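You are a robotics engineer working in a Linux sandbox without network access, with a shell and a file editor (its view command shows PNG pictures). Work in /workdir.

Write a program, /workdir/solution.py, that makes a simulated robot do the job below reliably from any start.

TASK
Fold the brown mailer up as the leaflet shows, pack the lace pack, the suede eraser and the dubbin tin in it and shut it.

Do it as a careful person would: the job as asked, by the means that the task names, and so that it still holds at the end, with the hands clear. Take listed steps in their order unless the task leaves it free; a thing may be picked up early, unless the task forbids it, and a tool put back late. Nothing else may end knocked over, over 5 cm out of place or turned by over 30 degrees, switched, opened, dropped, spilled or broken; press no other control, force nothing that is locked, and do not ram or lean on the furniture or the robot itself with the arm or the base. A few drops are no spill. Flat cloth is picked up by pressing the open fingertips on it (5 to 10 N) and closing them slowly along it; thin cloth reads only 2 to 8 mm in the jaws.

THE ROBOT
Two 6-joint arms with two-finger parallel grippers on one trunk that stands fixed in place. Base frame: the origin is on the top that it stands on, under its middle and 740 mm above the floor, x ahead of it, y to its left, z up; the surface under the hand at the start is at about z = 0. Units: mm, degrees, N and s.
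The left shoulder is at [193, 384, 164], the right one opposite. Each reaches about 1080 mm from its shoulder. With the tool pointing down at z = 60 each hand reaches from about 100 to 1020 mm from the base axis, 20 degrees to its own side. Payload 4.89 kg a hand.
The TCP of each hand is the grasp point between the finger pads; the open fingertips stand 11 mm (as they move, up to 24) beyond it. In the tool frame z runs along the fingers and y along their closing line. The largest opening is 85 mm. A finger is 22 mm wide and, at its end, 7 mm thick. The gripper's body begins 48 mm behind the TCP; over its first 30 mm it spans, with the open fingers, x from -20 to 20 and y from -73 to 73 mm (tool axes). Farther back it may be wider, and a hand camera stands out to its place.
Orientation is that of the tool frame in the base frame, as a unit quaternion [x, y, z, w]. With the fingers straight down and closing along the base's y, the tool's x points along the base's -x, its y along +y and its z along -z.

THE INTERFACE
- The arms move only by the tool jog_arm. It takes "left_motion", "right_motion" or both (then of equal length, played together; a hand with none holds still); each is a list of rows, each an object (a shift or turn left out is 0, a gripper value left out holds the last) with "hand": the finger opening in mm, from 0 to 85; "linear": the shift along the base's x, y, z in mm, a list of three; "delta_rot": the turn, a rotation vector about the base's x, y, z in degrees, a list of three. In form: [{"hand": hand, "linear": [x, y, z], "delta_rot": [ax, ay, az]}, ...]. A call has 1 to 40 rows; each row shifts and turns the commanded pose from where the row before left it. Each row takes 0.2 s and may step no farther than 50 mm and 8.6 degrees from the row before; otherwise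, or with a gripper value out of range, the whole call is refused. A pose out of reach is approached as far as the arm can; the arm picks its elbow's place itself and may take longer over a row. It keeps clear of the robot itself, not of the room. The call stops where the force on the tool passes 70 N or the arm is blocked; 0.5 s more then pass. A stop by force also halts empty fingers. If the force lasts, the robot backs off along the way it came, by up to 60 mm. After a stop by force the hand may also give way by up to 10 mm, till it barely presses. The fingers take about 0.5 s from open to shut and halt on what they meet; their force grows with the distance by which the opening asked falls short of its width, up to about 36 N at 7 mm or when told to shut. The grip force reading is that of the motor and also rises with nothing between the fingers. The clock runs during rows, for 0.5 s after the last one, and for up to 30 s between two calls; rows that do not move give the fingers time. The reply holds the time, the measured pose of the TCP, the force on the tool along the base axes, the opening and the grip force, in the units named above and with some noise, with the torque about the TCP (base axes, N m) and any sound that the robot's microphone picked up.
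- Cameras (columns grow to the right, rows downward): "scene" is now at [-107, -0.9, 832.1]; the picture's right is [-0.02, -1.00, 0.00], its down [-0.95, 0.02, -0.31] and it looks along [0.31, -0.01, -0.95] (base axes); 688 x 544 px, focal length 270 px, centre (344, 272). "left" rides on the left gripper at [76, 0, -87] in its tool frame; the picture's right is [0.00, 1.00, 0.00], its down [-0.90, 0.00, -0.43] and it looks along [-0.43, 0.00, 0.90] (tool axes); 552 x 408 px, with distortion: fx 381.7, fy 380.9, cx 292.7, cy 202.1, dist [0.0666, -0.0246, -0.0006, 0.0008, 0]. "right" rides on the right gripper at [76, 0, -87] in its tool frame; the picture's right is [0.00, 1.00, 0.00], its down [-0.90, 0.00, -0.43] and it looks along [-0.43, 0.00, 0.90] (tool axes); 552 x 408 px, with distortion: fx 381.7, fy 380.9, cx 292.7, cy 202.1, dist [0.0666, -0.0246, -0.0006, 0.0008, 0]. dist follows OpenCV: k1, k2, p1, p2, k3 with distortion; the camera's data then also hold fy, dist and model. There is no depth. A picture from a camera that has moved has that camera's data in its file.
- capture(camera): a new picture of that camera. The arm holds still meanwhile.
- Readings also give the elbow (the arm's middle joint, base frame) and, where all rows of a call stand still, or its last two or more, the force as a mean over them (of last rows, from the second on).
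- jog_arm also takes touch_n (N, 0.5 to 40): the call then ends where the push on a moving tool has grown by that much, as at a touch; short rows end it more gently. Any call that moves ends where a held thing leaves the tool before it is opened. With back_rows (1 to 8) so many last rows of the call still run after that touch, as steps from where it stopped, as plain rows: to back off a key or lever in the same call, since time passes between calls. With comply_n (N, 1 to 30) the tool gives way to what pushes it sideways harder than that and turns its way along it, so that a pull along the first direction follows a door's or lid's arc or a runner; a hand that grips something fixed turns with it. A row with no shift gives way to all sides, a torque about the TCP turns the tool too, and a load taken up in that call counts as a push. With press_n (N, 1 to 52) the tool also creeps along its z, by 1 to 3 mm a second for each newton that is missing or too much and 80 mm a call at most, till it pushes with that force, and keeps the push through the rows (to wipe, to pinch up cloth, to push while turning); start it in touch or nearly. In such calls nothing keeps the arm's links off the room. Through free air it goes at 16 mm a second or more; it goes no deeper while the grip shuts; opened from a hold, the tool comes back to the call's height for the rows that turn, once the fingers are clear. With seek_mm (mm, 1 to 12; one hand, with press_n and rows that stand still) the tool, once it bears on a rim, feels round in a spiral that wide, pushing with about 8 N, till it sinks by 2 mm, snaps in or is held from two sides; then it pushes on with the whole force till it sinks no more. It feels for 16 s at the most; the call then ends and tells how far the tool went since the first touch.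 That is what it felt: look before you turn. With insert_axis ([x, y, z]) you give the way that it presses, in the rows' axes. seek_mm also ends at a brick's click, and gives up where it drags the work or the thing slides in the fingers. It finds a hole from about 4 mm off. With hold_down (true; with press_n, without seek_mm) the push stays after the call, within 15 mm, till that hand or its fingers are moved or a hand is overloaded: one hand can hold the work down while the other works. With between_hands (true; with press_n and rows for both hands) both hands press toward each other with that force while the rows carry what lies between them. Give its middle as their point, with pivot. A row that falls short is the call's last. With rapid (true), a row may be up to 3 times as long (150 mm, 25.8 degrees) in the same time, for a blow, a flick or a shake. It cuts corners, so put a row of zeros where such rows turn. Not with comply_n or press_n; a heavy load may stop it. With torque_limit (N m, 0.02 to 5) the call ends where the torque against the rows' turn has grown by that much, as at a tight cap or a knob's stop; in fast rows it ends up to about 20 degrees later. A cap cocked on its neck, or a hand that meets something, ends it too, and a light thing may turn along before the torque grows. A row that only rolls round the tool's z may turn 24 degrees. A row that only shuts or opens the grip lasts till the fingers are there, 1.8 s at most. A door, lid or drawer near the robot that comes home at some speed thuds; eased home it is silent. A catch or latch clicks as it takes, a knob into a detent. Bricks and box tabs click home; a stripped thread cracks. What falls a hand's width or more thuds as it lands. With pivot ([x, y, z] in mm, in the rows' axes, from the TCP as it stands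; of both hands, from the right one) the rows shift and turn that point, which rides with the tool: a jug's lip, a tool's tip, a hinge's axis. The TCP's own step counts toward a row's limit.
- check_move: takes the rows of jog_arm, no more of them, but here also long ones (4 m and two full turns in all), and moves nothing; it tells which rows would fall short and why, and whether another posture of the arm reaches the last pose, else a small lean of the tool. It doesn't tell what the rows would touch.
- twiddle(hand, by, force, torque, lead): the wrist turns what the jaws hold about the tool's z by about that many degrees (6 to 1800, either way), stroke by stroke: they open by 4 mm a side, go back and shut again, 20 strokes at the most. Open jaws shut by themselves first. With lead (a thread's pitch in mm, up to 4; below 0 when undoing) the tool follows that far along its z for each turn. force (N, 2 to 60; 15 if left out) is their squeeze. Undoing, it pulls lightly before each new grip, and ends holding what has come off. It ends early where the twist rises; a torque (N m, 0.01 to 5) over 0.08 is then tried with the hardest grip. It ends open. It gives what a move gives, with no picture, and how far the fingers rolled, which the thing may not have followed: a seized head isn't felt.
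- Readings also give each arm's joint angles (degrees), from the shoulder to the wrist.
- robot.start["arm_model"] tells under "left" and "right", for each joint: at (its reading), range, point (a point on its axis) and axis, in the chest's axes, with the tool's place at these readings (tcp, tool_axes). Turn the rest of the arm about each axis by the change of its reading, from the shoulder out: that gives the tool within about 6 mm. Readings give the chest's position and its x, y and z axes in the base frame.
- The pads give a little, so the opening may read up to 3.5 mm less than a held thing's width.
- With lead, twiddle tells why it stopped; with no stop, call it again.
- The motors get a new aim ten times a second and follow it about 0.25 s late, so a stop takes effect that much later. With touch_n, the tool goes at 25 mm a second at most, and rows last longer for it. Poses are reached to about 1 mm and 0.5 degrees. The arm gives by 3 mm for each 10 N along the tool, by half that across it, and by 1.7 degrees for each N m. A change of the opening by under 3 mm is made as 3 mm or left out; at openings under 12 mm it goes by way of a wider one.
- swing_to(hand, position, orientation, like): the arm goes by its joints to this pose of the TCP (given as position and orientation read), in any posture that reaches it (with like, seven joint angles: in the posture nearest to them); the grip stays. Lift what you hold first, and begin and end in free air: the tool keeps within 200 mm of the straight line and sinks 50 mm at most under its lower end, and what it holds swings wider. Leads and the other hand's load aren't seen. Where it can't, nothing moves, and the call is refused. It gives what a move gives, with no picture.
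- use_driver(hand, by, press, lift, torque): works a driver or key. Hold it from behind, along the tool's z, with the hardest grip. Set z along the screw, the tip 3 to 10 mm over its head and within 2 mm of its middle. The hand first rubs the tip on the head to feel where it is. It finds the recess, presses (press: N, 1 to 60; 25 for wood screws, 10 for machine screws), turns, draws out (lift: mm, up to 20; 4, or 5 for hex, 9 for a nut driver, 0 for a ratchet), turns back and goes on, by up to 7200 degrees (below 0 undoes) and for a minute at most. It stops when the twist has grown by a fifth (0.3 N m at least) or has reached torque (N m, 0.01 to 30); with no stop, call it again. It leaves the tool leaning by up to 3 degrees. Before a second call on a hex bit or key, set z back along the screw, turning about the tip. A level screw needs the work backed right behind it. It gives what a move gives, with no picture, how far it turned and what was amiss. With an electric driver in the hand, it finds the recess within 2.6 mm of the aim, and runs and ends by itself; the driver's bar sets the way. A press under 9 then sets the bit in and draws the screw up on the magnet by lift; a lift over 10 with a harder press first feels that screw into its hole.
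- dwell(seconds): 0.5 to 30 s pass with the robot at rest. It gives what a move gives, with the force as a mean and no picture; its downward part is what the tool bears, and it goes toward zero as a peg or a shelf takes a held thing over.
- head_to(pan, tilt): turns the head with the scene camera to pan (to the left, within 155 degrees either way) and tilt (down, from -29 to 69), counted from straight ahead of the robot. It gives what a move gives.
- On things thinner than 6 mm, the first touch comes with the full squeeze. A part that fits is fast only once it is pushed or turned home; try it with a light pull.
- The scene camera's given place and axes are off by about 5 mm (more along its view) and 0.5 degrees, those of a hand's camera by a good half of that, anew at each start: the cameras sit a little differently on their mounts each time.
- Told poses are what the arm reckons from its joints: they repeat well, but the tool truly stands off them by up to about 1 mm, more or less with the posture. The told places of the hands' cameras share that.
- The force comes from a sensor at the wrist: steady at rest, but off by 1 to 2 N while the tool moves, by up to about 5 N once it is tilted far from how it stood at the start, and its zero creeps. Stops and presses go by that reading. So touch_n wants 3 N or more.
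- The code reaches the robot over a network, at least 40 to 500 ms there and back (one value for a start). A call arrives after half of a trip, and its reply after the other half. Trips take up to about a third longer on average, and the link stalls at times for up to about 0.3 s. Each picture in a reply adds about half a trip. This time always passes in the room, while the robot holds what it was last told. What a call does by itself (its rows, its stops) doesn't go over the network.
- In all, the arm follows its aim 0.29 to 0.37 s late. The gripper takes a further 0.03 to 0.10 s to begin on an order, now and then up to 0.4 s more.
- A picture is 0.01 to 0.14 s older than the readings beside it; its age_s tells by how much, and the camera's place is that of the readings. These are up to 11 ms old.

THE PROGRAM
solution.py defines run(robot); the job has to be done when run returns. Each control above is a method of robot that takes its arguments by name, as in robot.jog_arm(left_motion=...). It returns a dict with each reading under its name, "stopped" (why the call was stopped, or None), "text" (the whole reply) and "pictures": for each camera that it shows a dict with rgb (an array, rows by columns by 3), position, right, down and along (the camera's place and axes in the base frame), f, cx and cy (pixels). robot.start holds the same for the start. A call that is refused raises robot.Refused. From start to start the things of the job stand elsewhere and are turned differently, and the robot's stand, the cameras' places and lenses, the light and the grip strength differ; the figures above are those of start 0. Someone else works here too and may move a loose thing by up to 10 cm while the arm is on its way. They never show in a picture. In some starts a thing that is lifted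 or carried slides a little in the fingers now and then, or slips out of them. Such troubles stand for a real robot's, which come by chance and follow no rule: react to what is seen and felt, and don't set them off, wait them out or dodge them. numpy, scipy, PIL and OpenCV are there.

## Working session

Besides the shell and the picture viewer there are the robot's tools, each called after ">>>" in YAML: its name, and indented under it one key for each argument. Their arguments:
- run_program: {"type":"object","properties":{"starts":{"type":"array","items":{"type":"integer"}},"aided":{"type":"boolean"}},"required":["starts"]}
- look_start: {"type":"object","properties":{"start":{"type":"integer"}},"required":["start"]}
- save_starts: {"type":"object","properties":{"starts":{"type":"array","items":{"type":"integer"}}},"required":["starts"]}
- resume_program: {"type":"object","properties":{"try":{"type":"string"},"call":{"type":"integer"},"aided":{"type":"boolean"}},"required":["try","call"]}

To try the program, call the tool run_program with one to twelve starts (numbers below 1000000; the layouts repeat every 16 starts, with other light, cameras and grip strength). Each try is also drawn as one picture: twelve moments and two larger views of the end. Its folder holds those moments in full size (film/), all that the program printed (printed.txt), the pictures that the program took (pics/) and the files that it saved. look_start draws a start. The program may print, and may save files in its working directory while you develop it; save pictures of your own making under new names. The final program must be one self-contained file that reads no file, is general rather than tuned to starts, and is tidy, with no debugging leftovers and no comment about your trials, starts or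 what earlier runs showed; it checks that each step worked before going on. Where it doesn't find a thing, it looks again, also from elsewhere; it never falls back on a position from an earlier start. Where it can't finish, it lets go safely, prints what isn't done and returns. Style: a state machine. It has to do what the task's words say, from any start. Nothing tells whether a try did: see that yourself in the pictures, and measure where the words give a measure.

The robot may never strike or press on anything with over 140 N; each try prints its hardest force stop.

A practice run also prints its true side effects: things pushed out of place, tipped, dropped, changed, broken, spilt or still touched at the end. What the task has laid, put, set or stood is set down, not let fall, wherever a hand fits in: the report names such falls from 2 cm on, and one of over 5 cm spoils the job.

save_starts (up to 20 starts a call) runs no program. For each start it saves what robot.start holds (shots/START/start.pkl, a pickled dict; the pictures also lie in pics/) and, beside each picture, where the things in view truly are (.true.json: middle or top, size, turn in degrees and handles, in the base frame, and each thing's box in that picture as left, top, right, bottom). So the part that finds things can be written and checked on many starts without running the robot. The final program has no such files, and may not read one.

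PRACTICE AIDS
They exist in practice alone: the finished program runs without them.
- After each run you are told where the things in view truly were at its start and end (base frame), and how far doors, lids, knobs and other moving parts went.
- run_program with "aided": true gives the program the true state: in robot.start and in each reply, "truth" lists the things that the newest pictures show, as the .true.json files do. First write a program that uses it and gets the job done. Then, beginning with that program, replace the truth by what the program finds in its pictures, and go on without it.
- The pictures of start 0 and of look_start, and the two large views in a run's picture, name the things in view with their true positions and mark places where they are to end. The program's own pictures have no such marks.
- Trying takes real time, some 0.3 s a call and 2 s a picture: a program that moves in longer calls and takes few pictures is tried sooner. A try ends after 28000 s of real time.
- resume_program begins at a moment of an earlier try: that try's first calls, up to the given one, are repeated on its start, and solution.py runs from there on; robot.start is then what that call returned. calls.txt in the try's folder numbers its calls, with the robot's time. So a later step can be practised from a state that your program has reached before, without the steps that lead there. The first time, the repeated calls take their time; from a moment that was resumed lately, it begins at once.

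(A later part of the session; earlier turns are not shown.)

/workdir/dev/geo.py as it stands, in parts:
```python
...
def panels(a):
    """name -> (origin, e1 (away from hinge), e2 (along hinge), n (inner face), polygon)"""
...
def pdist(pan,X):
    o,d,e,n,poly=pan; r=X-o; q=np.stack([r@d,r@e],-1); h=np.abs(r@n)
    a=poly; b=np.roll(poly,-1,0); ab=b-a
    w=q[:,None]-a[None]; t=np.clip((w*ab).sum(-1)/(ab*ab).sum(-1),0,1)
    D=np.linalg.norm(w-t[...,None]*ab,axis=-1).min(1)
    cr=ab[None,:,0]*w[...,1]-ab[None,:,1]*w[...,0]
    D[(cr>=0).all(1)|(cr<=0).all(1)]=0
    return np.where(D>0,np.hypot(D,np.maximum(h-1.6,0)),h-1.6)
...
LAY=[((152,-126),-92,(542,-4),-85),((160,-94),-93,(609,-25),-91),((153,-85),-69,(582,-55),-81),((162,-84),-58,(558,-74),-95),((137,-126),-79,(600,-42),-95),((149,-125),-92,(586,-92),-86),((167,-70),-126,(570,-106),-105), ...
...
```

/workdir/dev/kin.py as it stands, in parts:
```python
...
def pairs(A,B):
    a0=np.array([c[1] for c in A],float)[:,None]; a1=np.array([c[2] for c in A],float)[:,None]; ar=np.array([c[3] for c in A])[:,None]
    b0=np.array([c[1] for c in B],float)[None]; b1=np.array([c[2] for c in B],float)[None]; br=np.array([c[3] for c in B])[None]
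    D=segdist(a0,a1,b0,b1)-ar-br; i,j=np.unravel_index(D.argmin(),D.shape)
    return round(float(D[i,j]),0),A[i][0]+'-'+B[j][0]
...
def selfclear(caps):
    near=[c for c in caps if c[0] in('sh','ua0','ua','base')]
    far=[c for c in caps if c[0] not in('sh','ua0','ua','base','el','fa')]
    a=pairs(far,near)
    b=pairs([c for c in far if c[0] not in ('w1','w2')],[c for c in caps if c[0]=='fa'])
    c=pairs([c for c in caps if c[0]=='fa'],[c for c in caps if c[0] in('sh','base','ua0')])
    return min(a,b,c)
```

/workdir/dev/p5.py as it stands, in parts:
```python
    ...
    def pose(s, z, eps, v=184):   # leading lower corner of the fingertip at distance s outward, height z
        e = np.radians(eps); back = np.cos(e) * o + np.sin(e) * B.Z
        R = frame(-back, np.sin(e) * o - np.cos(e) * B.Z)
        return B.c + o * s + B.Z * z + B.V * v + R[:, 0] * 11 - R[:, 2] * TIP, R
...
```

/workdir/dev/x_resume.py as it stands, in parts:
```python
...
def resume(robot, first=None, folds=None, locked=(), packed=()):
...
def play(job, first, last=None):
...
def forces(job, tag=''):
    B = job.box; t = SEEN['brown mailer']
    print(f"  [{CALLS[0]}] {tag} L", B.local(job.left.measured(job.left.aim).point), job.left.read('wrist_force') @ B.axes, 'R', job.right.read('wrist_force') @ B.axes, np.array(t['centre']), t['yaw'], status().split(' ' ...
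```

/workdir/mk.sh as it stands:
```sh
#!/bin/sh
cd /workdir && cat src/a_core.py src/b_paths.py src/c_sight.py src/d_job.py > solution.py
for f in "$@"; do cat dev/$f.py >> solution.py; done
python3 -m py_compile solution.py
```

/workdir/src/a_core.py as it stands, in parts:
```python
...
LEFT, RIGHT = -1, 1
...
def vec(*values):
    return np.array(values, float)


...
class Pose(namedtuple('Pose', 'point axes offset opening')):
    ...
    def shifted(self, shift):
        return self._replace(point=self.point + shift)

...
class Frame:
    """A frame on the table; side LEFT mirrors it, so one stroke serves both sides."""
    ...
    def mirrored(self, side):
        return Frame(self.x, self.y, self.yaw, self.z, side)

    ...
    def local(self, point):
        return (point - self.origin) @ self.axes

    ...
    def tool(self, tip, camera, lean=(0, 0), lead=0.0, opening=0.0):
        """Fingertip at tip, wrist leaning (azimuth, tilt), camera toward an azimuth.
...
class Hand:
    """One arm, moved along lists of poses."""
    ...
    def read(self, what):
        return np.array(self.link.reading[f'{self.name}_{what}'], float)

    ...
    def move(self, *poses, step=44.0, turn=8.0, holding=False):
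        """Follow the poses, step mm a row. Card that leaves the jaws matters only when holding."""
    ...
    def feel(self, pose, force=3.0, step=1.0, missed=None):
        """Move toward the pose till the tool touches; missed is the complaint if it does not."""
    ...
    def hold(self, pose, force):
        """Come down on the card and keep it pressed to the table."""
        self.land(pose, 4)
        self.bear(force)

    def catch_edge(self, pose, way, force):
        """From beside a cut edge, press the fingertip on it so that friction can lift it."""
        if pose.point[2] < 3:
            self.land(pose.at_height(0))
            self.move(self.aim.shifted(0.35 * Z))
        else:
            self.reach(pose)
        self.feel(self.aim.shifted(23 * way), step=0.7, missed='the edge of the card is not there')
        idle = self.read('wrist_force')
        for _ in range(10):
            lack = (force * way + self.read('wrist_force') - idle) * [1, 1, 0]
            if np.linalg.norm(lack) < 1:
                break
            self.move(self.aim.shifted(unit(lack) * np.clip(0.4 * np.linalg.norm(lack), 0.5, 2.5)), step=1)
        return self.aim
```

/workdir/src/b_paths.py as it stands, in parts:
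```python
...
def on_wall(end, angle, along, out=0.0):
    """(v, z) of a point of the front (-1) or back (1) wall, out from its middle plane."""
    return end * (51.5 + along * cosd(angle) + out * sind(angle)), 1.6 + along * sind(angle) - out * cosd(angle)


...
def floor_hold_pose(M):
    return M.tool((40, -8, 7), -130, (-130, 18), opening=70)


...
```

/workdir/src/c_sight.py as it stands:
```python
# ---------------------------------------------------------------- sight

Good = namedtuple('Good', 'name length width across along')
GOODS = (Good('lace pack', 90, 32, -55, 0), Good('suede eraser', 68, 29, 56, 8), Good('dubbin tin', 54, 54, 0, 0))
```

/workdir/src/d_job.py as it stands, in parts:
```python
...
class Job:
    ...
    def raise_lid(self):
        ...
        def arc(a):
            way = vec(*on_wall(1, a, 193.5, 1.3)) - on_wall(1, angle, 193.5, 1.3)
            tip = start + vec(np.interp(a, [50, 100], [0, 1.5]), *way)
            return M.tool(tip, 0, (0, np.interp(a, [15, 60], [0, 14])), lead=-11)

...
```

```bash
cd /workdir; sed -n 145,170p runs/045_start14/calls.txt; echo; sed -n 10,40p runs/045_start3/calls.txt | tr '\n' ';'; cat runs/045_start3/printed.txt | head -20;  cat runs/045_start0/printed.txt | head -20
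```

```text
145 392.0 s capture
146 397.1 s jog_arm
147 401.0 s jog_arm
148 403.2 s jog_arm
149 408.0 s jog_arm
150 411.8 s jog_arm
151 413.0 s jog_arm
152 417.8 s jog_arm
153 419.3 s jog_arm
154 421.0 s jog_arm
155 422.4 s jog_arm
156 423.8 s jog_arm
157 425.2 s jog_arm
158 426.6 s jog_arm
159 428.0 s jog_arm
160 435.2 s jog_arm
161 438.4 s jog_arm
162 440.0 s jog_arm
163 442.2 s jog_arm
164 445.9 s jog_arm
165 447.2 s jog_arm
166 449.6 s jog_arm
167 453.4 s jog_arm
168 454.6 s jog_arm
169 454.9 s capture
170 457.9 s jog_arm

10 19.4 s jog_arm;11 19.4 s capture;12 23.4 s jog_arm;13 26.9 s jog_arm;14 28.9 s jog_arm;15 31.8 s jog_arm;16 35.4 s jog_arm;17 36.3 s jog_arm;18 41.5 s jog_arm;19 42.9 s jog_arm;20 51.7 s jog_arm;21 60.4 s jog_arm;22 62.3 s jog_arm;23 63.5 s jog_arm;24 64.8 s jog_arm;25 65.9 s jog_arm;26 67.8 s jog_arm;27 69.2 s jog_arm;28 70.4 s jog_arm;29 72.1 s jog_arm;30 74.9 s jog_arm;31 74.9 s capture;32 78.9 s jog_arm;33 82.5 s jog_arm;34 84.5 s jog_arm;35 87.4 s jog_arm;36 90.8 s jog_arm;37 91.8 s jog_arm;38 96.2 s jog_arm;39 97.5 s jog_arm;40 98.7 s jog_arm;[11] 19s find the mailer: M[162 -84] -58 
  [28] stop: stopped in row 3 (right hand): the held thing left the tool; the commanded pose is now the
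[31] 75s raise the lid: M[157 -83] -59 
  [55] stop: stopped in row 3 (right hand): the held thing left the tool; the commanded pose is now the
[58] 136s raise the lid: M[152 -81] -60 BW=39
[65] 155s make room round the mailer: M[ 207 -100] -57 BW=36
[72] 172s make room round the mailer: M[ 210 -110] -56 BW=36
[84] 205s make room round the mailer: M[ 220 -121] -83 BW=37
[91] 222s make room round the mailer: M[ 213 -115] -83 BW=37
[111] 273s fold the back wall: M[ 212 -111] -84 BW=82 LBE=-12 RBE=-12
[120] 294s move the mailer out: M[275 -84] -72 BW=83 LBE=-12 RBE=-12
[147] 353s raise the front wall: M[280 -84] -74 BW=82 FW=24 LBE=-12 RBE=-12
[166] 396s fold the front wall: M[282 -79] -74 BW=81 FW=86 LBE=-12 LFE=-17 RBE=-12 RFE=-17
[188] 454s fold the ears in: M[295 -75] -93 BW=78 FW=86 LBE=-12 LFE=-17 RBE=63 RFE=86
[206] 505s fold the ears in: M[296 -75] -93 BW=75 FW=87 LBE=62 LFE=87 RBE=63 RFE=86
[215] 530s start an outer wall: M[295 -74] -93 BW=69 FW=87 LBE=62 LFE=86 RBE=63 RFE=86
lock an inner wall: the tab did not click
[241] 594s lock an inner wall: M[289 -74] -93 BW=84 FW=86 LBE=60 LFE=87 RBE=63 RFE=86
lock an inner wall: the tab did not click
[266] 650s lock an inner wall: M[284 -73] -93 BW=84 FW=86 LBE=60 LFE=87 RBE=63 RFE=86
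[15] 24s find the mailer: M[ 152 -126] -92 
  [32] stop: stopped in row 2 (right hand): the held thing left the tool; the commanded pose is now the
[36] 82s raise the lid: M[ 151 -124] -93 BW=38
[44] 102s make room round the mailer: M[ 204 -113] -93 BW=35
[59] 138s make room round the mailer: M[ 205 -111] -84 BW=35
[79] 191s fold the back wall: M[ 205 -107] -85 BW=82 LBE=-12 RBE=-12
[88] 213s move the mailer out: M[271 -82] -72 BW=83 LBE=-12 RBE=-12
[115] 272s raise the front wall: M[275 -83] -74 BW=82 FW=25 LBE=-12 RBE=-12
[134] 315s fold the front wall: M[276 -77] -74 BW=81 FW=86 LBE=-12 LFE=-17 RBE=-12 RFE=-17
[155] 373s fold the ears in: M[295 -75] -93 BW=79 FW=86 LBE=-12 LFE=-17 RBE=63 RFE=86
[172] 423s fold the ears in: M[295 -74] -93 BW=75 FW=87 LBE=64 LFE=86 RBE=63 RFE=86
[181] 448s start an outer wall: M[295 -76] -93 BW=70 FW=87 LBE=64 LFE=86 RBE=63 RFE=86
lock an inner wall: the tab did not click
[207] 512s lock an inner wall: M[288 -75] -93 BW=84 FW=86 LBE=62 LFE=86 RBE=63 RFE=86
lock an inner wall: the tab did not click
[232] 569s lock an inner wall: M[283 -74] -93 BW=84 FW=86 LBE=61 LFE=86 RBE=63 RFE=86
lock an inner wall: the tab did not click
[257] 626s lock an inner wall: M[277 -74] -93 BW=84 FW=85 LBE=61 LFE=86 RBE=63 RFE=85
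lock an inner wall: the tab did not click
[283] 684s lock an inner wall: M[271 -75] -93 BW=84 FW=85 LBE=61 LFE=86 RBE=63 RFE=85
```

```bash
cd /workdir; python3 - <<'EOF'
import re
p='src/a_core.py'; s=open(p).read()
old=s[s.index("        idle = self.read('wrist_force')\n        for _ in range(10):"):s.index("        return self.aim\n", s.index("idle = self.read"))]
new='''        for _ in range(6):
            lack = force + (self.read('wrist_force') - idle) @ way
            if lack < 1:
                break
            self.move(self.aim.shifted(way * np.clip(0.4 * lack, 0.8, 2.5)), step=1)
'''
s=s.replace(old,new)
s=s.replace("""        self.feel(self.aim.shifted(23 * way), step=0.7, missed='the edge of the card is not there')
""","""        idle = self.read('wrist_force')
        self.feel(self.aim.shifted(23 * way), step=0.7, missed='the edge of the card is not there')
""")
open(p,'w').write(s)
p='src/d_job.py'; s=open(p).read()
s=s.replace("tip = start + vec(np.interp(a, [50, 100], [0, 1.5]), *way)","tip = start + vec(-np.interp(a - angle, [0, 8, 50], [0, 2, 6]), *way)")
open(p,'w').write(s)
EOF
grep -n "def catch_edge" -A18 src/a_core.py
cat > dev/y1.py <<'EOF'


def run(robot):
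    job = resume(robot)
    jog = Hand.jog
    def logged(s, rows, **o):
        r = jog(s, rows, **o)
        if s.name == 'left': forces(job, str(len(rows)))
        return r
    Hand.jog = logged
    play(job, 1, 2)
EOF
./mk.sh x_truth x_resume y1
```

```text
277:    def catch_edge(self, pose, way, force):
278-        """From beside a cut edge, press the fingertip on it so that friction can lift it."""
279-        if pose.point[2] < 3:
280-            self.land(pose.at_height(0))
281-            self.move(self.aim.shifted(0.35 * Z))
282-        else:
283-            self.reach(pose)
284-        idle = self.read('wrist_force')
285-        self.feel(self.aim.shifted(23 * way), step=0.7, missed='the edge of the card is not there')
286-        for _ in range(6):
287-            lack = force + (self.read('wrist_force') - idle) @ way
288-            if lack < 1:
289-                break
290-            self.move(self.aim.shifted(way * np.clip(0.4 * lack, 0.8, 2.5)), step=1)
291-        return self.aim
292-
293-
```

>>> resume_program:
  try: "045_start14"
  call: 13
  aided: true

```text
start 14: the program ran to its end; ended at 138 s after 39 calls; force stops 1, the hardest at 70 N; side effects: none; picture: runs/047_start14/film.png
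truly, at the start (base frame, mm): brown mailer middle [147.0, -128.0, 2.0], turned -128.0 degrees; lace pack middle [189.0, 243.0, 12.0], turned -92.0 degrees; brown mailer inside top [150.0, -131.0, 3.0], turned -128.0 degrees; suede eraser middle [133.0, 243.0, 12.0], turned -87.0 degrees; dubbin tin middle [65.0, 243.0, 13.0], turned -90.0 degrees; mailer leaflet middle [569.0, -101.0, 133.0], turned -93.0 degrees; orange t-shirt middle [351.0, 300.0, 30.0], its own corners (two of the hem, then the upper outer ends) [[274.0, 321.0, 2.0], [340.0, 271.0, 4.0], [339.0, 214.0, 1.0], [296.0, 389.0, 1.0]], the middle of its top edge [450.0, 275.0, 9.0], 18% lying open; brown mailer left lid wing middle [350.0, -152.0, 2.0], turned to 0.0 degrees (shut 90.0, open 0.0); brown mailer left back ear middle [282.0, -96.0, 2.0], turned to 0.0 degrees (shut 90.0, open 0.0); brown mailer left inner wall middle [273.0, 35.0, 2.0], turned to 0.0 degrees (shut 90.0, open 0.0)
truly, at the end (base frame, mm): brown mailer middle [151.0, -127.0, 20.0], turned -130.0 degrees; lace pack middle [189.0, 243.0, 12.0], turned -92.0 degrees; brown mailer inside top [154.0, -130.0, 20.0], turned -130.0 degrees; suede eraser middle [133.0, 243.0, 12.0], turned -87.0 degrees; dubbin tin middle [65.0, 243.0, 13.0], turned -90.0 degrees; orange t-shirt middle [351.0, 300.0, 30.0], its own corners (two of the hem, then the upper outer ends) [[274.0, 321.0, 2.0], [340.0, 271.0, 4.0], [339.0, 214.0, 1.0], [296.0, 389.0, 1.0]], the middle of its top edge [450.0, 275.0, 9.0], 18% lying open; brown mailer front wall middle [88.0, -73.0, 52.0], turned to 0.1 degrees (shut 90.0, open 0.0); brown mailer left front ear middle [158.0, 8.0, 52.0], turned to 0.1 degrees (shut 90.0, open 0.0); brown mailer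 back wall middle [216.0, -182.0, 6.0], turned to 27.1 degrees (shut 90.0, open 0.0); brown mailer left outer wall middle [232.0, -31.0, 21.0], turned to 0.5 degrees (shut 90.0, open 0.0); brown mailer left back ear middle [284.0, -99.0, 6.0], turned to -0.0 degrees (shut 90.0, open 0.0); brown mailer lid middle [282.0, -238.0, 15.0], turned to -0.2 degrees (shut 90.0, open 0.0); brown mailer right front ear middle [19.0, -156.0, 52.0], turned to 1.4 degrees (shut 90.0, open 0.0); brown mailer left wall top middle [259.0, 0.0, 21.0], turned to -0.3 degrees (shut 90.0, open 0.0); brown mailer left lid wing middle [349.0, -158.0, 15.0], turned to -0.0 degrees (shut 90.0, open 0.0); brown mailer right outer wall middle [69.0, -223.0, 21.0], turned to 0.5 degrees (shut 90.0, open 0.0)
truly, parts that move: brown mailer left lid wing turns from 90 (shut) to 0 (open) degrees: 0 at the start, 0 to 0 on the way, -0 at the end; brown mailer left back ear turns from 90 (shut) to 0 (open) degrees: 0 at the start, 0 to 0 on the way, -0 at the end; brown mailer left inner wall turns from 90 (shut) to 0 (open) degrees: 0 at the start, -0.3 to 0 on the way, -0.3 at the end; brown mailer back wall turns from 90 (shut) to 0 (open) degrees: -0 at the start, -0 to 27.1 on the way, 27.1 at the end; brown mailer left outer wall turns from 90 (shut) to 0 (open) degrees: -0 at the start, -0 to 0.5 on the way, 0.5 at the end; brown mailer lid turns from 90 (shut) to 0 (open) degrees: -0 at the start, -0.8 to -0 on the way, -0.2 at the end; brown mailer right back ear turns from 90 (shut) to 0 (open) degrees: 0 at the start, 0 to 0 on the way, 0 at the end; brown mailer front wall turns from 90 (shut) to 0 (open) degrees: -0 at the start, -0 to 0.1 on the way, 0.1 at the end
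48.   -0.7] [-6.7 -1.7  0.6] R [12.   6.4 48.4] [ 147. -127.    2.] -128.0 -128 
  [9] 1 L [-74.4 248.1  -0.7] [-5.7 -1.3  0.6] R [11.8  6.2 48.2] [ 147. -127.    2.] -128.0 -128 
  [10] 1 L [-74.2 248.2  -0.8] [-6.4 -1.9  0.7] R [11.5  5.8 48.5] [ 147. -127.    2.] -128.0 -128 
  [11] 1 L [-73.3 248.8  -0.8] [-8.2 -0.2  0.8] R [11.7  6.  48.4] [ 147. -127.    2.] -128.0 -128 
  [12] 40 L [-64.6  96.3 189.4] [-1.7  0.2 -0.3] R [10.   4.1 48.1] [ 148. -128.    2.] -130.0 -130 BW=19
  [13] 40 L [-64.4 179.5 148. ] [-0.8 -0.3  0.3] R [ 8.7  3.2 47.5] [ 148. -128.    2.] -130.0 -130 BW=19
  [14] 6 L [-94.3 180.6 147.8] [ 0.2 -0.4 -0.3] R [ 8.5  2.9 47.9] [ 148. -128.    2.] -130.0 -130 BW=19
  [15] 2 L [-154.2  179.7  207.5] [-0.3 -0.1 -0.9] R [ 7.7  2.  47.5] [ 148. -128.    2.] -130.0 -130 BW=19
  [16] 3 L [-158.3  180.   227.8] [-0.6 -0.7 -0.8] R [ 7.3  2.3 47.5] [ 148. -128.    2.] -130.0 -130 BW=19
  [17] 2 L [-162.8  179.6  291.1] [-0.5 -0.3 -0.4] R [ 7.1  1.6 47.8] [ 148. -128.    2.] -130.0 -130 BW=19
  [18] 10 L [-409.   -57.2  290.3] [-0.1  0.   0.1] R [ 8.7  2.7 51.1] [ 148. -128.    2.] -130.0 -130 BW=19
  [20] stop: stopped in row 3 (right hand): the held thing left the tool; the commanded pose is now the
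[23] 92s raise the lid: M[ 151 -129] -130 tilt20 BW=20
  [27] 18 L [-96.4 236.   61.9] [-0.4 -0.3  0.4] R [12.6 12.2 49.7] [ 148. -126.    2.] -130.0 -130 BW=20
  [28] 33 L [-72.5 237.1  61.8] [-1.  -0.8  0.6] R [11.2 10.6 48.9] [ 148. -126.    2.] -130.0 -130 BW=20
  [29] 3 L [-72.4 236.9  62.1] [-6.5 -0.7  0.1] R [10.8 10.5 49.2] [ 148. -126.    2.] -130.0 -130 BW=20
  [30] stop: stopped in row 37 (right hand): the force on the tool passed its limit at 70 N (the readin
  [30] 40 L [-67.2  64.1 189.1] [-0.2 -0.8 -1. ] R [-0.9 -0.1 14.7] [ 148. -124.    2.] -130.0 -130 BW=27
raise the lid: the left arm stopped in row 37 (right hand): the force on the tool passed its limit at 70 N (the readings are from after the stop); the commanded pose is now the measured one
  [31] stop: stopped in row 3 (right hand): the held thing left the tool; the commanded pose is now the
  [34] 3 L [-71.6  64.2 208.5] [-0.5 -0.4 -0.5] R [-0.   0.4  0.4] [ 151. -127.   20.] -130.0 -130 tilt21 BW=27
  [35] 3 L [-77.1  63.5 289.8] [-0.5 -0.4 -0.9] R [0.1 0.7 0.1] [ 151. -127.   20.] -130.0 -130 tilt21 BW=27
  [36] 11 L [-404.6  -75.6  290. ] [-0.2 -0.3  0.5] R [0.2 0.8 0.1] [ 151. -127.   20.] -130.0 -130 tilt21 BW=27
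[38] 138s raise the lid: M[ 151 -127] -130 tilt21 BW=27
```

```bash
cd /workdir; cat runs/047_start14/printed.txt
```

```text
resumed M[ 147 -128] -128 
  [4] 19 L [-96.  247.8  11.8] [-0.5 -0.5  0.9] R [14.8  8.2 49.7] [ 147. -127.    2.] -128.0 -128 
  [5] 20 L [-84.8 248.2  -0.8] [-0.4 -0.6  1.1] R [13.5  7.4 49.5] [ 147. -127.    2.] -128.0 -128 
  [6] 1 L [-84.8 248.3  -0.7] [-0.8 -0.9  0.8] R [13.2  7.1 49.1] [ 147. -127.    2.] -128.0 -128 
  [7] 33 L [-75.2 247.9  -0.8] [-1.  -0.7  0.2] R [12.4  6.6 48.7] [ 147. -127.    2.] -128.0 -128 
  [8] 3 L [-74.7 248.   -0.7] [-6.7 -1.7  0.6] R [12.   6.4 48.4] [ 147. -127.    2.] -128.0 -128 
  [9] 1 L [-74.4 248.1  -0.7] [-5.7 -1.3  0.6] R [11.8  6.2 48.2] [ 147. -127.    2.] -128.0 -128 
  [10] 1 L [-74.2 248.2  -0.8] [-6.4 -1.9  0.7] R [11.5  5.8 48.5] [ 147. -127.    2.] -128.0 -128 
  [11] 1 L [-73.3 248.8  -0.8] [-8.2 -0.2  0.8] R [11.7  6.  48.4] [ 147. -127.    2.] -128.0 -128 
  [12] 40 L [-64.6  96.3 189.4] [-1.7  0.2 -0.3] R [10.   4.1 48.1] [ 148. -128.    2.] -130.0 -130 BW=19
  [13] 40 L [-64.4 179.5 148. ] [-0.8 -0.3  0.3] R [ 8.7  3.2 47.5] [ 148. -128.    2.] -130.0 -130 BW=19
  [14] 6 L [-94.3 180.6 147.8] [ 0.2 -0.4 -0.3] R [ 8.5  2.9 47.9] [ 148. -128.    2.] -130.0 -130 BW=19
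  [15] 2 L [-154.2  179.7  207.5] [-0.3 -0.1 -0.9] R [ 7.7  2.  47.5] [ 148. -128.    2.] -130.0 -130 BW=19
  [16] 3 L [-158.3  180.   227.8] [-0.6 -0.7 -0.8] R [ 7.3  2.3 47.5] [ 148. -128.    2.] -130.0 -130 BW=19
  [17] 2 L [-162.8  179.6  291.1] [-0.5 -0.3 -0.4] R [ 7.1  1.6 47.8] [ 148. -128.    2.] -130.0 -130 BW=19
  [18] 10 L [-409.   -57.2  290.3] [-0.1  0.   0.1] R [ 8.7  2.7 51.1] [ 148. -128.    2.] -130.0 -130 BW=19
  [20] stop: stopped in row 3 (right hand): the held thing left the tool; the commanded pose is now the
[23] 92s raise the lid: M[ 151 -129] -130 tilt20 BW=20
  [27] 18 L [-96.4 236.   61.9] [-0.4 -0.3  0.4] R [12.6 12.2 49.7] [ 148. -126.    2.] -130.0 -130 BW=20
  [28] 33 L [-72.5 237.1  61.8] [-1.  -0.8  0.6] R [11.2 10.6 48.9] [ 148. -126.    2.] -130.0 -130 BW=20
  [29] 3 L [-72.4 236.9  62.1] [-6.5 -0.7  0.1] R [10.8 10.5 49.2] [ 148. -126.    2.] -130.0 -130 BW=20
  [30] stop: stopped in row 37 (right hand): the force on the tool passed its limit at 70 N (the readin
  [30] 40 L [-67.2  64.1 189.1] [-0.2 -0.8 -1. ] R [-0.9 -0.1 14.7] [ 148. -124.    2.] -130.0 -130 BW=27
raise the lid: the left arm stopped in row 37 (right hand): the force on the tool passed its limit at 70 N (the readings are from after the stop); the commanded pose is now the measured one
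  [31] stop: stopped in row 3 (right hand): the held thing left the tool; the commanded pose is now the
  [34] 3 L [-71.6  64.2 208.5] [-0.5 -0.4 -0.5] R [-0.   0.4  0.4] [ 151. -127.   20.] -130.0 -130 tilt21 BW=27
  [35] 3 L [-77.1  63.5 289.8] [-0.5 -0.4 -0.9] R [0.1 0.7 0.1] [ 151. -127.   20.] -130.0 -130 tilt21 BW=27
  [36] 11 L [-404.6  -75.6  290. ] [-0.2 -0.3  0.5] R [0.2 0.8 0.1] [ 151. -127.   20.] -130.0 -130 tilt21 BW=27
[38] 138s raise the lid: M[ 151 -127] -130 tilt21 BW=27
```

```bash
cd /workdir; cat dev/kin.py; cat dev/t17.py
```

```text
import numpy as np
Z=np.array([0,0,1.]); MIR=np.array([1,-1,1.])
def ik(hand,p,R,flip=1):
    """returns (q deg[6], capsules list) or None"""
    p=np.asarray(p,float); t=R[:,2].copy(); x=R[:,0].copy()
    if hand=='left': p=p*MIR; t=t*MIR; x=x*MIR
    B=np.array([60,-420,163.5]); W3=p-242*t; r=W3-B; rho=np.hypot(r[0],r[1])
    if rho<135: return None
    q1=np.arctan2(r[1],r[0])-np.arcsin(134/rho)
    d=np.array([np.cos(q1),np.sin(q1),0]); n=np.array([-d[1],d[0],0])
    e5=np.cross(t,n); s=np.linalg.norm(e5); e5=flip*e5/s
    q6=flip*np.arctan2(s,t@n)
    W2=W3-100*e5; a=(W2-B)@d; h=W2[2]-B[2]; L=np.hypot(a,h)
    c=(L*L-425**2-392**2)/(2*425*392)
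    if abs(c)>1: return None
    q4=np.arccos(c); q2=np.arctan2(a,h)-np.arctan2(392*np.sin(q4),425+392*np.cos(q4))
    e2=np.sin(q2)*d+np.cos(q2)*Z; e3=np.sin(q2+q4)*d+np.cos(q2+q4)*Z
    q5=q2+q4+np.pi/2-np.arctan2(e5@d,e5@Z)
    q5=(np.degrees(q5)+76.5)%360-76.5
    q7=np.arctan2(np.cross(-e5,x)@t,-e5@x)
    S=B+138*n; E=S+425*e2-131*n; W1=E+392*e3
    caps=[('sh',B-100*Z,B+20*Z,60),('ua0',S-100*n,S+20*n,60),('ua',S,S+400*e2,50),('el',E+20*n,E+140*n,55),('fa',E+10*e3,E+390*e3,38),
          ('w1',W1-20*n,W1+120*n,40),('w2',W2-20*e5,W2+100*e5,40),('w3',W3-20*t,W3+60*t,40),('body',W3+60*t,W3+125*t,39),('base',B*[1,1,0],B*[1,1,0]+20*Z,75)]
    if hand=='left': caps=[(k,a*MIR,b*MIR,r) for k,a,b,r in caps]
    return np.array([np.degrees(q1),np.degrees(q2),np.degrees(q4),q5,np.degrees(q6),np.degrees(q7)]),caps
def tipz(g): return np.interp(g,[0,20,40,60,85],[23.8,23.9,22.5,18.9,10.8])
def handcaps(p,R,g=0):
    w=g/2; tz=tipz(g); ky=np.interp(g,[0,40,85],[56,64,65]); kz=np.interp(g,[0,40,85],[-60,-70,-85])
    L=[('cam',(86,-6,-98),(86,6,-98),19),('lamp',(-45,-5,-92),(-45,5,-108),13),('palm',(0,-20,-75),(0,20,-75),22)]
    for s in (1,-1):
        L+=[('fin',(0,s*(w+4),tz-9),(0,s*(w+6),tz-40),11),('link',(0,s*(w+18),tz-46),(0,s*ky,kz),15)]
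    return [(k,p+R@np.array(a,float),p+R@np.array(b,float),r) for k,a,b,r in L]
def segdist(a0,a1,b0,b1):
    d1=a1-a0; d2=b1-b0; r=a0-b0
    a=(d1*d1).sum(-1); e=(d2*d2).sum(-1); f=(d2*r).sum(-1); c=(d1*r).sum(-1); b=(d1*d2).sum(-1)
    den=a*e-b*b; s=np.clip((b*f-c*e)/np.maximum(den,1e-9),0,1)
    t=np.clip((b*s+f)/e,0,1); s=np.clip((b*t-c)/a,0,1)
    return np.linalg.norm(a0+d1*s[...,None]-b0-d2*t[...,None],axis=-1)
def pairs(A,B):
    a0=np.array([c[1] for c in A],float)[:,None]; a1=np.array([c[2] for c in A],float)[:,None]; ar=np.array([c[3] for c in A])[:,None]
    b0=np.array([c[1] for c in B],float)[None]; b1=np.array([c[2] for c in B],float)[None]; br=np.array([c[3] for c in B])[None]
    D=segdist(a0,a1,b0,b1)-ar-br; i,j=np.unravel_index(D.argmin(),D.shape)
    return round(float(D[i,j]),0),A[i][0]+'-'+B[j][0]
POST=[('post',np.array([0,0,0.]),np.array([0,0,60.]),45),('brk',np.array([-60,0,120.]),np.array([35,0,120.]),24),('pole',np.array([0,0,120.]),np.array([-130,0,650.]),22),('pole2',np.array([-130,0,650.]),np.array([-130,0,850.]),50)]
def arm(hand,p,R,g=0,flip=1):
    r=ik(hand,p,R,flip)
    if r is None: return None
    return r[0],r[1]+handcaps(np.asarray(p,float),R,g)
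def selfclear(caps):
    near=[c for c in caps if c[0] in('sh','ua0','ua','base')]
    far=[c for c in caps if c[0] not in('sh','ua0','ua','base','el','fa')]
    a=pairs(far,near)
    b=pairs([c for c in far if c[0] not in ('w1','w2')],[c for c in caps if c[0]=='fa'])
    c=pairs([c for c in caps if c[0]=='fa'],[c for c in caps if c[0] in('sh','base','ua0')])
    return min(a,b,c)
from chk import *
for k,(c,yaw,_,_) in enumerate(geo.LAY):
    B=Frame(*c,yaw); M=B.mirrored(LEFT); hold=floor_hold_pose(B)
    def arc(a):
        way = vec(*on_wall(1, a, 193.5, 1.3)) - on_wall(1, 0, 193.5, 1.3)
        return M.tool(vec(70,248,.4)+vec(0,*way), 0, (0, np.interp(a, [15, 60], [0, 14])), lead=-11)
    o=[kin.pairs(kin.arm('left',arc(a).tcp,arc(a).axes,0)[1],kin.arm('right',hold.tcp,hold.axes,70)[1]) for a in (0,60,80,104)]
    print(k,c,yaw,ev('right',[hold]),'|',ev('left',[arc(a) for a in (0,50,104)]),o)
```

```bash
cd /workdir; cat >> dev/chk.py <<'EOF'
def armpanel(hand,B,pose,ang,names=None):
    """least clearance between the arm's links and the panels"""
    r=kin.arm(hand,pose.tcp,pose.axes,pose.opening)
    if r is None: return (-99,'noik')
    best=(999,'')
    for n,pan in geo.panels(ang).items():
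        if names and n not in names: continue
        for k,a,b,rad in r[1]:
            if k in('fin','link','base','sh'): continue
            Y=B.local(a+np.linspace(0,1,12)[:,None]*(b-a)); d=geo.pdist(pan,Y).min()-rad
            if d<best[0]: best=(round(float(d)),f'{k}-{n}')
    return best
EOF
cat > dev/t18.py <<'EOF'
from chk import *
for k,(c,yaw,_,_) in enumerate(geo.LAY):
    B=Frame(*c,yaw); hold=floor_hold_pose(B)
    print(k,c,yaw,[armpanel('right',B,hold,dict(B=a,lid=10),('B','lid','flap','RW','LW','RBE')) for a in (50,60,70,80,94)])
EOF
cd dev; python3 t18.py
```

```text
0 (152, -126) -92 [(87, 'palm-B'), (81, 'palm-B'), (72, 'palm-B'), (51, 'lamp-lid'), (17, 'lamp-lid')]
1 (160, -94) -93 [(87, 'palm-B'), (81, 'palm-B'), (72, 'palm-B'), (48, 'w1-flap'), (17, 'lamp-lid')]
2 (153, -85) -69 [(87, 'palm-B'), (81, 'palm-B'), (72, 'palm-B'), (51, 'lamp-lid'), (17, 'lamp-lid')]
3 (162, -84) -58 [(87, 'palm-B'), (81, 'palm-B'), (72, 'palm-B'), (51, 'lamp-lid'), (17, 'lamp-lid')]
4 (137, -126) -79 [(87, 'palm-B'), (81, 'palm-B'), (72, 'palm-B'), (51, 'lamp-lid'), (17, 'lamp-lid')]
5 (149, -125) -92 [(87, 'palm-B'), (81, 'palm-B'), (72, 'palm-B'), (51, 'lamp-lid'), (17, 'lamp-lid')]
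6 (167, -70) -126 [(76, 'w1-flap'), (35, 'w1-flap'), (2, 'w1-flap'), (-5, 'w1-flap'), (1, 'w1-flap')]
7 (109, -130) -95 [(87, 'palm-B'), (81, 'palm-B'), (52, 'w1-flap'), (29, 'w1-flap'), (17, 'lamp-lid')]
8 (174, -50) -82 [(87, 'palm-B'), (81, 'palm-B'), (72, 'palm-B'), (51, 'lamp-lid'), (17, 'lamp-lid')]
9 (150, -106) -107 [(87, 'palm-B'), (68, 'w1-flap'), (34, 'w1-flap'), (16, 'w1-flap'), (11, 'w1-flap')]
10 (101, -147) -99 [(87, 'palm-B'), (74, 'w1-flap'), (41, 'w1-flap'), (20, 'w1-flap'), (13, 'w1-flap')]
11 (130, -126) -83 [(87, 'palm-B'), (81, 'palm-B'), (72, 'palm-B'), (51, 'lamp-lid'), (17, 'lamp-lid')]
12 (170, -10) -122 [(76, 'w1-flap'), (36, 'w1-flap'), (2, 'w1-flap'), (-5, 'w1-flap'), (1, 'w1-flap')]
13 (145, -105) -70 [(87, 'palm-B'), (81, 'palm-B'), (72, 'palm-B'), (51, 'lamp-lid'), (17, 'lamp-lid')]
14 (147, -128) -128 [(76, 'w1-flap'), (35, 'w1-flap'), (2, 'w1-flap'), (-5, 'w1-flap'), (1, 'w1-flap')]
15 (165, -76) -104 [(87, 'palm-B'), (75, 'w1-flap'), (42, 'w1-flap'), (21, 'w1-flap'), (13, 'w1-flap')]
```

```bash
cd /workdir; cat > dev/t18.py <<'EOF'
from chk import *
import sys
def score(k,az,tilt,u=40):
    c,yaw,_,_=geo.LAY[k]; B=Frame(*c,yaw); M=B.mirrored(LEFT); hold=B.tool((u,-8,7),az,(az,tilt),opening=70)
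    r=kin.arm('right',hold.tcp,hold.axes,70)
    if r is None: return None
    def arc(a):
        way = vec(*on_wall(1, a, 193.5, 1.3)) - on_wall(1, 0, 193.5, 1.3)
        return M.tool(vec(70,248,.4)+vec(0,*way), 0, (0, np.interp(a, [15, 60], [0, 14])), lead=-11)
    o=min(kin.pairs(kin.arm('left',arc(a).tcp,arc(a).axes,0)[1],r[1])[0] for a in (60,80,104))
    p=min(armpanel('right',B,hold,dict(B=a,lid=10),('lid','flap'))[0] for a in (70,80,94))
    return p,o,kin.selfclear(r[1])[0],kin.pairs([c for c in r[1] if c[0] not in('sh','base')],kin.POST)[0],round(r[0][2])
for k in (14,6,12,9,10,7,3):
    print(k,geo.LAY[k][:2])
    for az in (-150,-130,-110,-90):
        print('   ',az,[score(k,az,t) for t in (18,24,30)])
EOF
cd dev; python3 t18.py
```

```text
14 ((147, -128), -128)
    -150 [(-3, 11.0, 84.0, 61.0, 144), (-4, -8.0, 84.0, 64.0, 140), (-7, -13.0, 83.0, 58.0, 136)]
    -130 [(-5, 35.0, 83.0, 30.0, 145), (-9, 29.0, 82.0, 28.0, 141), (-11, 32.0, 81.0, 23.0, 137)]
    -110 [(-5, 64.0, 81.0, 18.0, 147), (-15, 68.0, 79.0, 6.0, 144), (-16, 65.0, 77.0, -2.0, 141)]
    -90 [(4, 92.0, 80.0, 23.0, 151), (-11, 101.0, 77.0, 14.0, 149), (-14, 100.0, 74.0, 7.0, 146)]
6 ((167, -70), -126)
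    -150 [(-3, 11.0, 84.0, 38.0, 135), (-4, -8.0, 84.0, 33.0, 131), (-7, -13.0, 83.0, 29.0, 126)]
    -130 [(-5, 35.0, 83.0, 33.0, 136), (-9, 29.0, 82.0, 35.0, 132), (-11, 32.0, 80.0, 26.0, 129)]
    -110 [(-4, 64.0, 81.0, 2.0, 139), (-15, 68.0, 79.0, 0.0, 136), (-16, 70.0, 77.0, -5.0, 133)]
    -90 [(6, 92.0, 80.0, -5.0, 143), (-7, 101.0, 77.0, -18.0, 141), (-11, 108.0, 74.0, -27.0, 139)]
12 ((170, -10), -122)
    -150 [(-3, 11.0, 84.0, 10.0, 126), (-4, -8.0, 84.0, 12.0, 122), (-7, -13.0, 83.0, 15.0, 117)]
    -130 [(-5, 35.0, 83.0, 14.0, 128), (-9, 29.0, 81.0, 9.0, 124), (-12, 32.0, 80.0, 6.0, 120)]
    -110 [(-3, 64.0, 81.0, 20.0, 131), (-14, 68.0, 79.0, 11.0, 128), (-17, 74.0, 77.0, 3.0, 125)]
    -90 [(8, 92.0, 80.0, -12.0, 135), (-4, 101.0, 77.0, -22.0, 133), (-9, 109.0, 73.0, -27.0, 131)]
9 ((150, -106), -107)
    -150 [(4, 11.0, 83.0, 34.0, 143), (-6, -8.0, 81.0, 36.0, 139), (-12, -13.0, 80.0, 33.0, 135)]
    -130 [(11, 35.0, 81.0, 19.0, 146), (-5, 29.0, 79.0, 8.0, 143), (-16, 32.0, 77.0, 1.0, 139)]
    -110 [(17, 64.0, 80.0, 19.0, 149), (9, 68.0, 77.0, 9.0, 147), (-8, 77.0, 74.0, 1.0, 145)]
    -90 [(18, 92.0, 65.0, 44.0, 154), (29, 101.0, 70.0, 38.0, 153), (24, 109.0, 72.0, 34.0, 152)]
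10 ((101, -147), -99)
    -150 [(6, 11.0, 82.0, 28.0, 150), (-5, -8.0, 81.0, 17.0, 147), (-13, -13.0, 80.0, 9.0, 143)]
    -130 [(13, 35.0, 70.0, 34.0, 153), (-3, 29.0, 79.0, 25.0, 150), (-16, 32.0, 77.0, 18.0, 147)]
    -110 [(17, 64.0, 48.0, 63.0, 156), (11, 68.0, 60.0, 58.0, 154), (-7, 77.0, 74.0, 55.0, 152)]
    -90 [(18, 92.0, 20.0, 80.0, 161), (29, 101.0, 25.0, 74.0, 160), (26, 109.0, 33.0, 68.0, 159)]
7 ((109, -130), -95)
    -150 [(8, 11.0, 82.0, 19.0, 148), (-5, -8.0, 81.0, 8.0, 145), (-11, -13.0, 79.0, 0.0, 141)]
    -130 [(17, 35.0, 78.0, 25.0, 151), (1, 29.0, 78.0, 15.0, 149), (-15, 32.0, 76.0, 9.0, 146)]
    -110 [(17, 64.0, 55.0, 54.0, 155), (20, 68.0, 65.0, 49.0, 153), (2, 77.0, 73.0, 46.0, 152)]
    -90 [(18, 92.0, 26.0, 72.0, 160), (29, 101.0, 29.0, 65.0, 159), (40, 109.0, 34.0, 59.0, 159)]
3 ((162, -84), -58)
    -150 [(9, 11.0, 80.0, 38.0, 148), (22, -8.0, 76.0, 28.0, 147), (30, -13.0, 72.0, 20.0, 146)]
    -130 [(17, 35.0, 71.0, 57.0, 153), (27, 29.0, 69.0, 50.0, 153), (37, 32.0, 70.0, 45.0, 153)]
    -110 [(17, 64.0, 44.0, 82.0, 157), (30, 68.0, 34.0, 76.0, 159), (42, 77.0, 26.0, 72.0, 160)]
    -90 [(18, 92.0, 20.0, 80.0, 161), (29, 101.0, -1.0, 79.0, 164), (41, 109.0, -18.0, 79.0, 167)]
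```

```bash
cd /workdir; cat > dev/t18.py <<'EOF'
from chk import *
import sys, itertools
def setup(k):
    c,yaw,_,_=geo.LAY[k]; B=Frame(*c,yaw); M=B.mirrored(LEFT)
    def arc(a):
        way = vec(*on_wall(1, a, 193.5, 1.3)) - on_wall(1, 0, 193.5, 1.3)
        return M.tool(vec(70,248,.4)+vec(0,*way), 0, (0, np.interp(a, [15, 60], [0, 14])), lead=-11)
    return B,[kin.arm('left',arc(a).tcp,arc(a).axes,0)[1] for a in (60,80,104)]
def score(S,u,v,az,tilt):
    B,L=S; hold=B.tool((u,v,7),az,(az,tilt),opening=70)
    r=kin.arm('right',hold.tcp,hold.axes,70)
    if r is None: return (-99,)*5
    o=min(kin.pairs(l,r[1])[0] for l in L)
    p=min(armpanel('right',B,hold,dict(B=a,lid=10),('lid','flap'))[0] for a in (70,82,94))
    return p,o,kin.selfclear(r[1])[0],kin.pairs([c for c in r[1] if c[0] not in('sh','base')],kin.POST)[0],round(160-r[0][2])*3
if __name__=='__main__':
  for k in (14,6,12,9,15):
    S=setup(k); R=[]
    for u,v,az,t in itertools.product((20,40,55),(-8,-22),(-150,-130,-110,-90,-70),(0,6,12,18)):
        s=score(S,u,v,az,t); R.append((min(s),u,v,az,t,s))
    print(k,geo.LAY[k][:2])
    for r in sorted(R)[::-1][:6]: print('   ',r)
EOF
cd dev; time python3 t18.py
```

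```text
14 ((147, -128), -128)
    (19, 55, -22, -90, 12, (19, 97.0, 67.0, 33.0, 21))
    (16, 55, -8, -90, 18, (16, 103.0, 72.0, 32.0, 24))
    (16, 55, -22, -110, 12, (16, 79.0, 81.0, 23.0, 27))
    (15, 55, -22, -70, 18, (26, 122.0, 56.0, 56.0, 15))
    (15, 40, -8, -70, 18, (16, 106.0, 56.0, 53.0, 15))
    (15, 40, -22, -70, 18, (15, 108.0, 65.0, 44.0, 18))
6 ((167, -70), -126)
    (15.0, 55, -8, -70, 18, (16, 119.0, 80.0, 15.0, 33))
    (15.0, 55, -22, -70, 12, (19, 111.0, 82.0, 15.0, 36))
    (11.0, 55, -22, -130, 12, (13, 60.0, 84.0, 11.0, 57))
    (10, 55, -22, -150, 12, (10, 41.0, 84.0, 41.0, 60))
    (9, 55, -22, -70, 6, (9, 90.0, 84.0, 25.0, 33))
    (9, 40, -22, -70, 6, (9, 77.0, 84.0, 15.0, 39))
12 ((170, -10), -122)
    (14, 55, -22, -130, 12, (14, 60.0, 84.0, 15.0, 81))
    (8, 40, -22, -110, 12, (8, 68.0, 83.0, 15.0, 81))
    (7, 55, -8, -110, 18, (7, 78.0, 81.0, 10.0, 81))
    (7, 55, -8, -130, 12, (7, 52.0, 84.0, 26.0, 78))
    (7, 40, -8, -130, 12, (7, 41.0, 84.0, 21.0, 84))
    (7, 40, -22, -110, 6, (7, 59.0, 84.0, 9.0, 72))
9 ((150, -106), -107)
    (21.0, 55, -22, -110, 18, (31, 83.0, 80.0, 21.0, 27))
    (21, 40, -22, -90, 18, (31, 97.0, 69.0, 38.0, 21))
    (21.0, 20, -22, -90, 18, (24, 79.0, 80.0, 21.0, 30))
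    (20, 55, -22, -130, 12, (20, 60.0, 83.0, 23.0, 30))
    (19, 55, -22, -110, 12, (19, 79.0, 70.0, 33.0, 21))
    (19, 40, -22, -110, 12, (19, 68.0, 83.0, 23.0, 27))
15 ((165, -76), -104)
    (27, 20, -22, -70, 18, (30, 91.0, 80.0, 38.0, 27))
    (24, 55, -22, -90, 18, (31, 109.0, 77.0, 32.0, 24))
    (20.0, 40, -22, -90, 18, (31, 97.0, 80.0, 20.0, 33))
    (19, 55, -22, -90, 12, (19, 97.0, 74.0, 40.0, 24))
    (19, 55, -22, -110, 12, (19, 79.0, 82.0, 20.0, 33))
    (19, 40, -22, -70, 12, (19, 99.0, 69.0, 50.0, 21))
real	0m4.361s
user	0m4.367s
sys	0m0.092s
```

```bash
cd /workdir; ls runs/046_start14/pics runs/046_start14/film runs/047_start14/film; cat dev/mont.py
```

```text
runs/046_start14/film:
00_0s.png
01_13s.png
02_21s.png
03_32s.png
04_38s.png
05_49s.png
06_55s.png
07_68s.png
08_72s.png
09_79s.png
10_85s.png
11_88s.png

runs/046_start14/pics:
017_right.json
017_right.png
049_scene.json
049_scene.png
054_scene.json
054_scene.png
060_scene.json
060_scene.png

runs/047_start14/film:
00_24s.png
01_37s.png
02_45s.png
03_57s.png
04_66s.png
05_80s.png
06_86s.png
07_101s.png
08_108s.png
09_123s.png
10_130s.png
11_138s.png
import sys
from PIL import Image, ImageDraw
def mont(files, out, cols=3, scale=1.0, rot=False):
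    ims=[Image.open(f).convert('RGB') for f in files]
    if rot: ims=[i.rotate(180) for i in ims]
    ims=[i.resize((int(i.width*scale),int(i.height*scale)),Image.LANCZOS) for i in ims]
    w=max(i.width for i in ims); h=max(i.height for i in ims)
    W=Image.new('RGB',(w*min(cols,len(ims)),h*((len(ims)+cols-1)//cols)))
    for k,i in enumerate(ims):
        ImageDraw.Draw(i).text((3,3),files[k].split('/')[-1],fill=(255,0,0))
        W.paste(i,((k%cols)*w,(k//cols)*h))
    W.save(out)
if __name__=='__main__':
    out=sys.argv[1]; cols=int(sys.argv[2]); scale=float(sys.argv[3]); fs=sys.argv[4:]
    r = fs[0]=='rot'
    mont(fs[1:] if r else fs,out,cols,scale,r)
```

View /workdir/runs/047_start14/film.png

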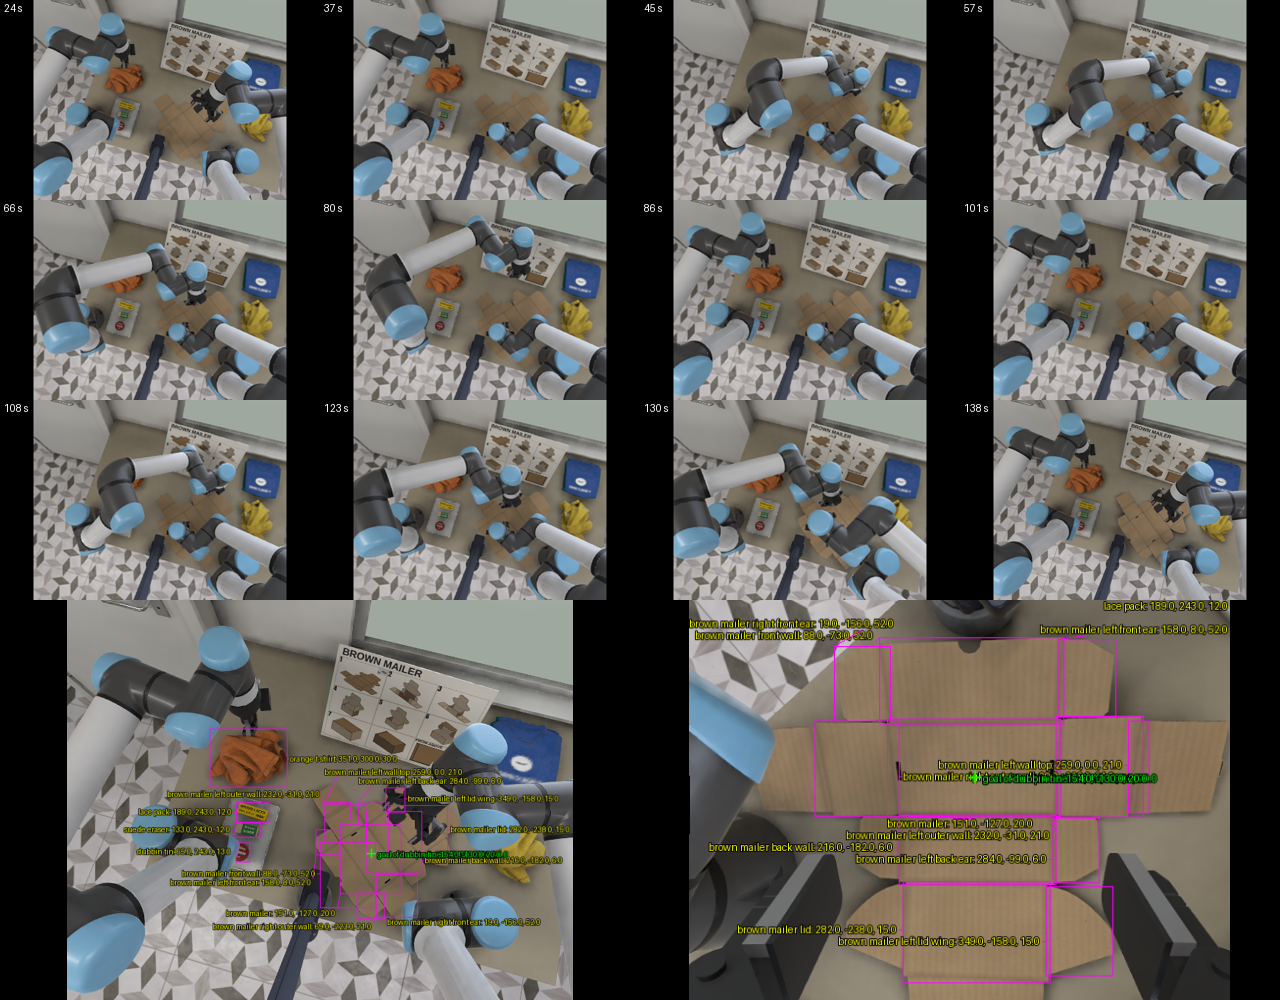

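```bash
cd /workdir; python3 - <<'EOF'
from PIL import Image
fs=['runs/046_start14/pics/054_scene.png','runs/046_start14/film/08_72s.png','runs/046_start14/film/09_79s.png','runs/047_start14/film/09_123s.png']
W=Image.new('RGB',(1200,1000))
for k,f in enumerate(fs):
    im=Image.open(f); print(im.size); W.paste(im.crop((300,130,600,380)).resize((600,500),Image.LANCZOS),((k%2)*600,(k//2)*500))
W.save('tmp/m.png')
EOF
```

```text
(688, 544)
(640, 400)
(640, 400)
(640, 400)
```

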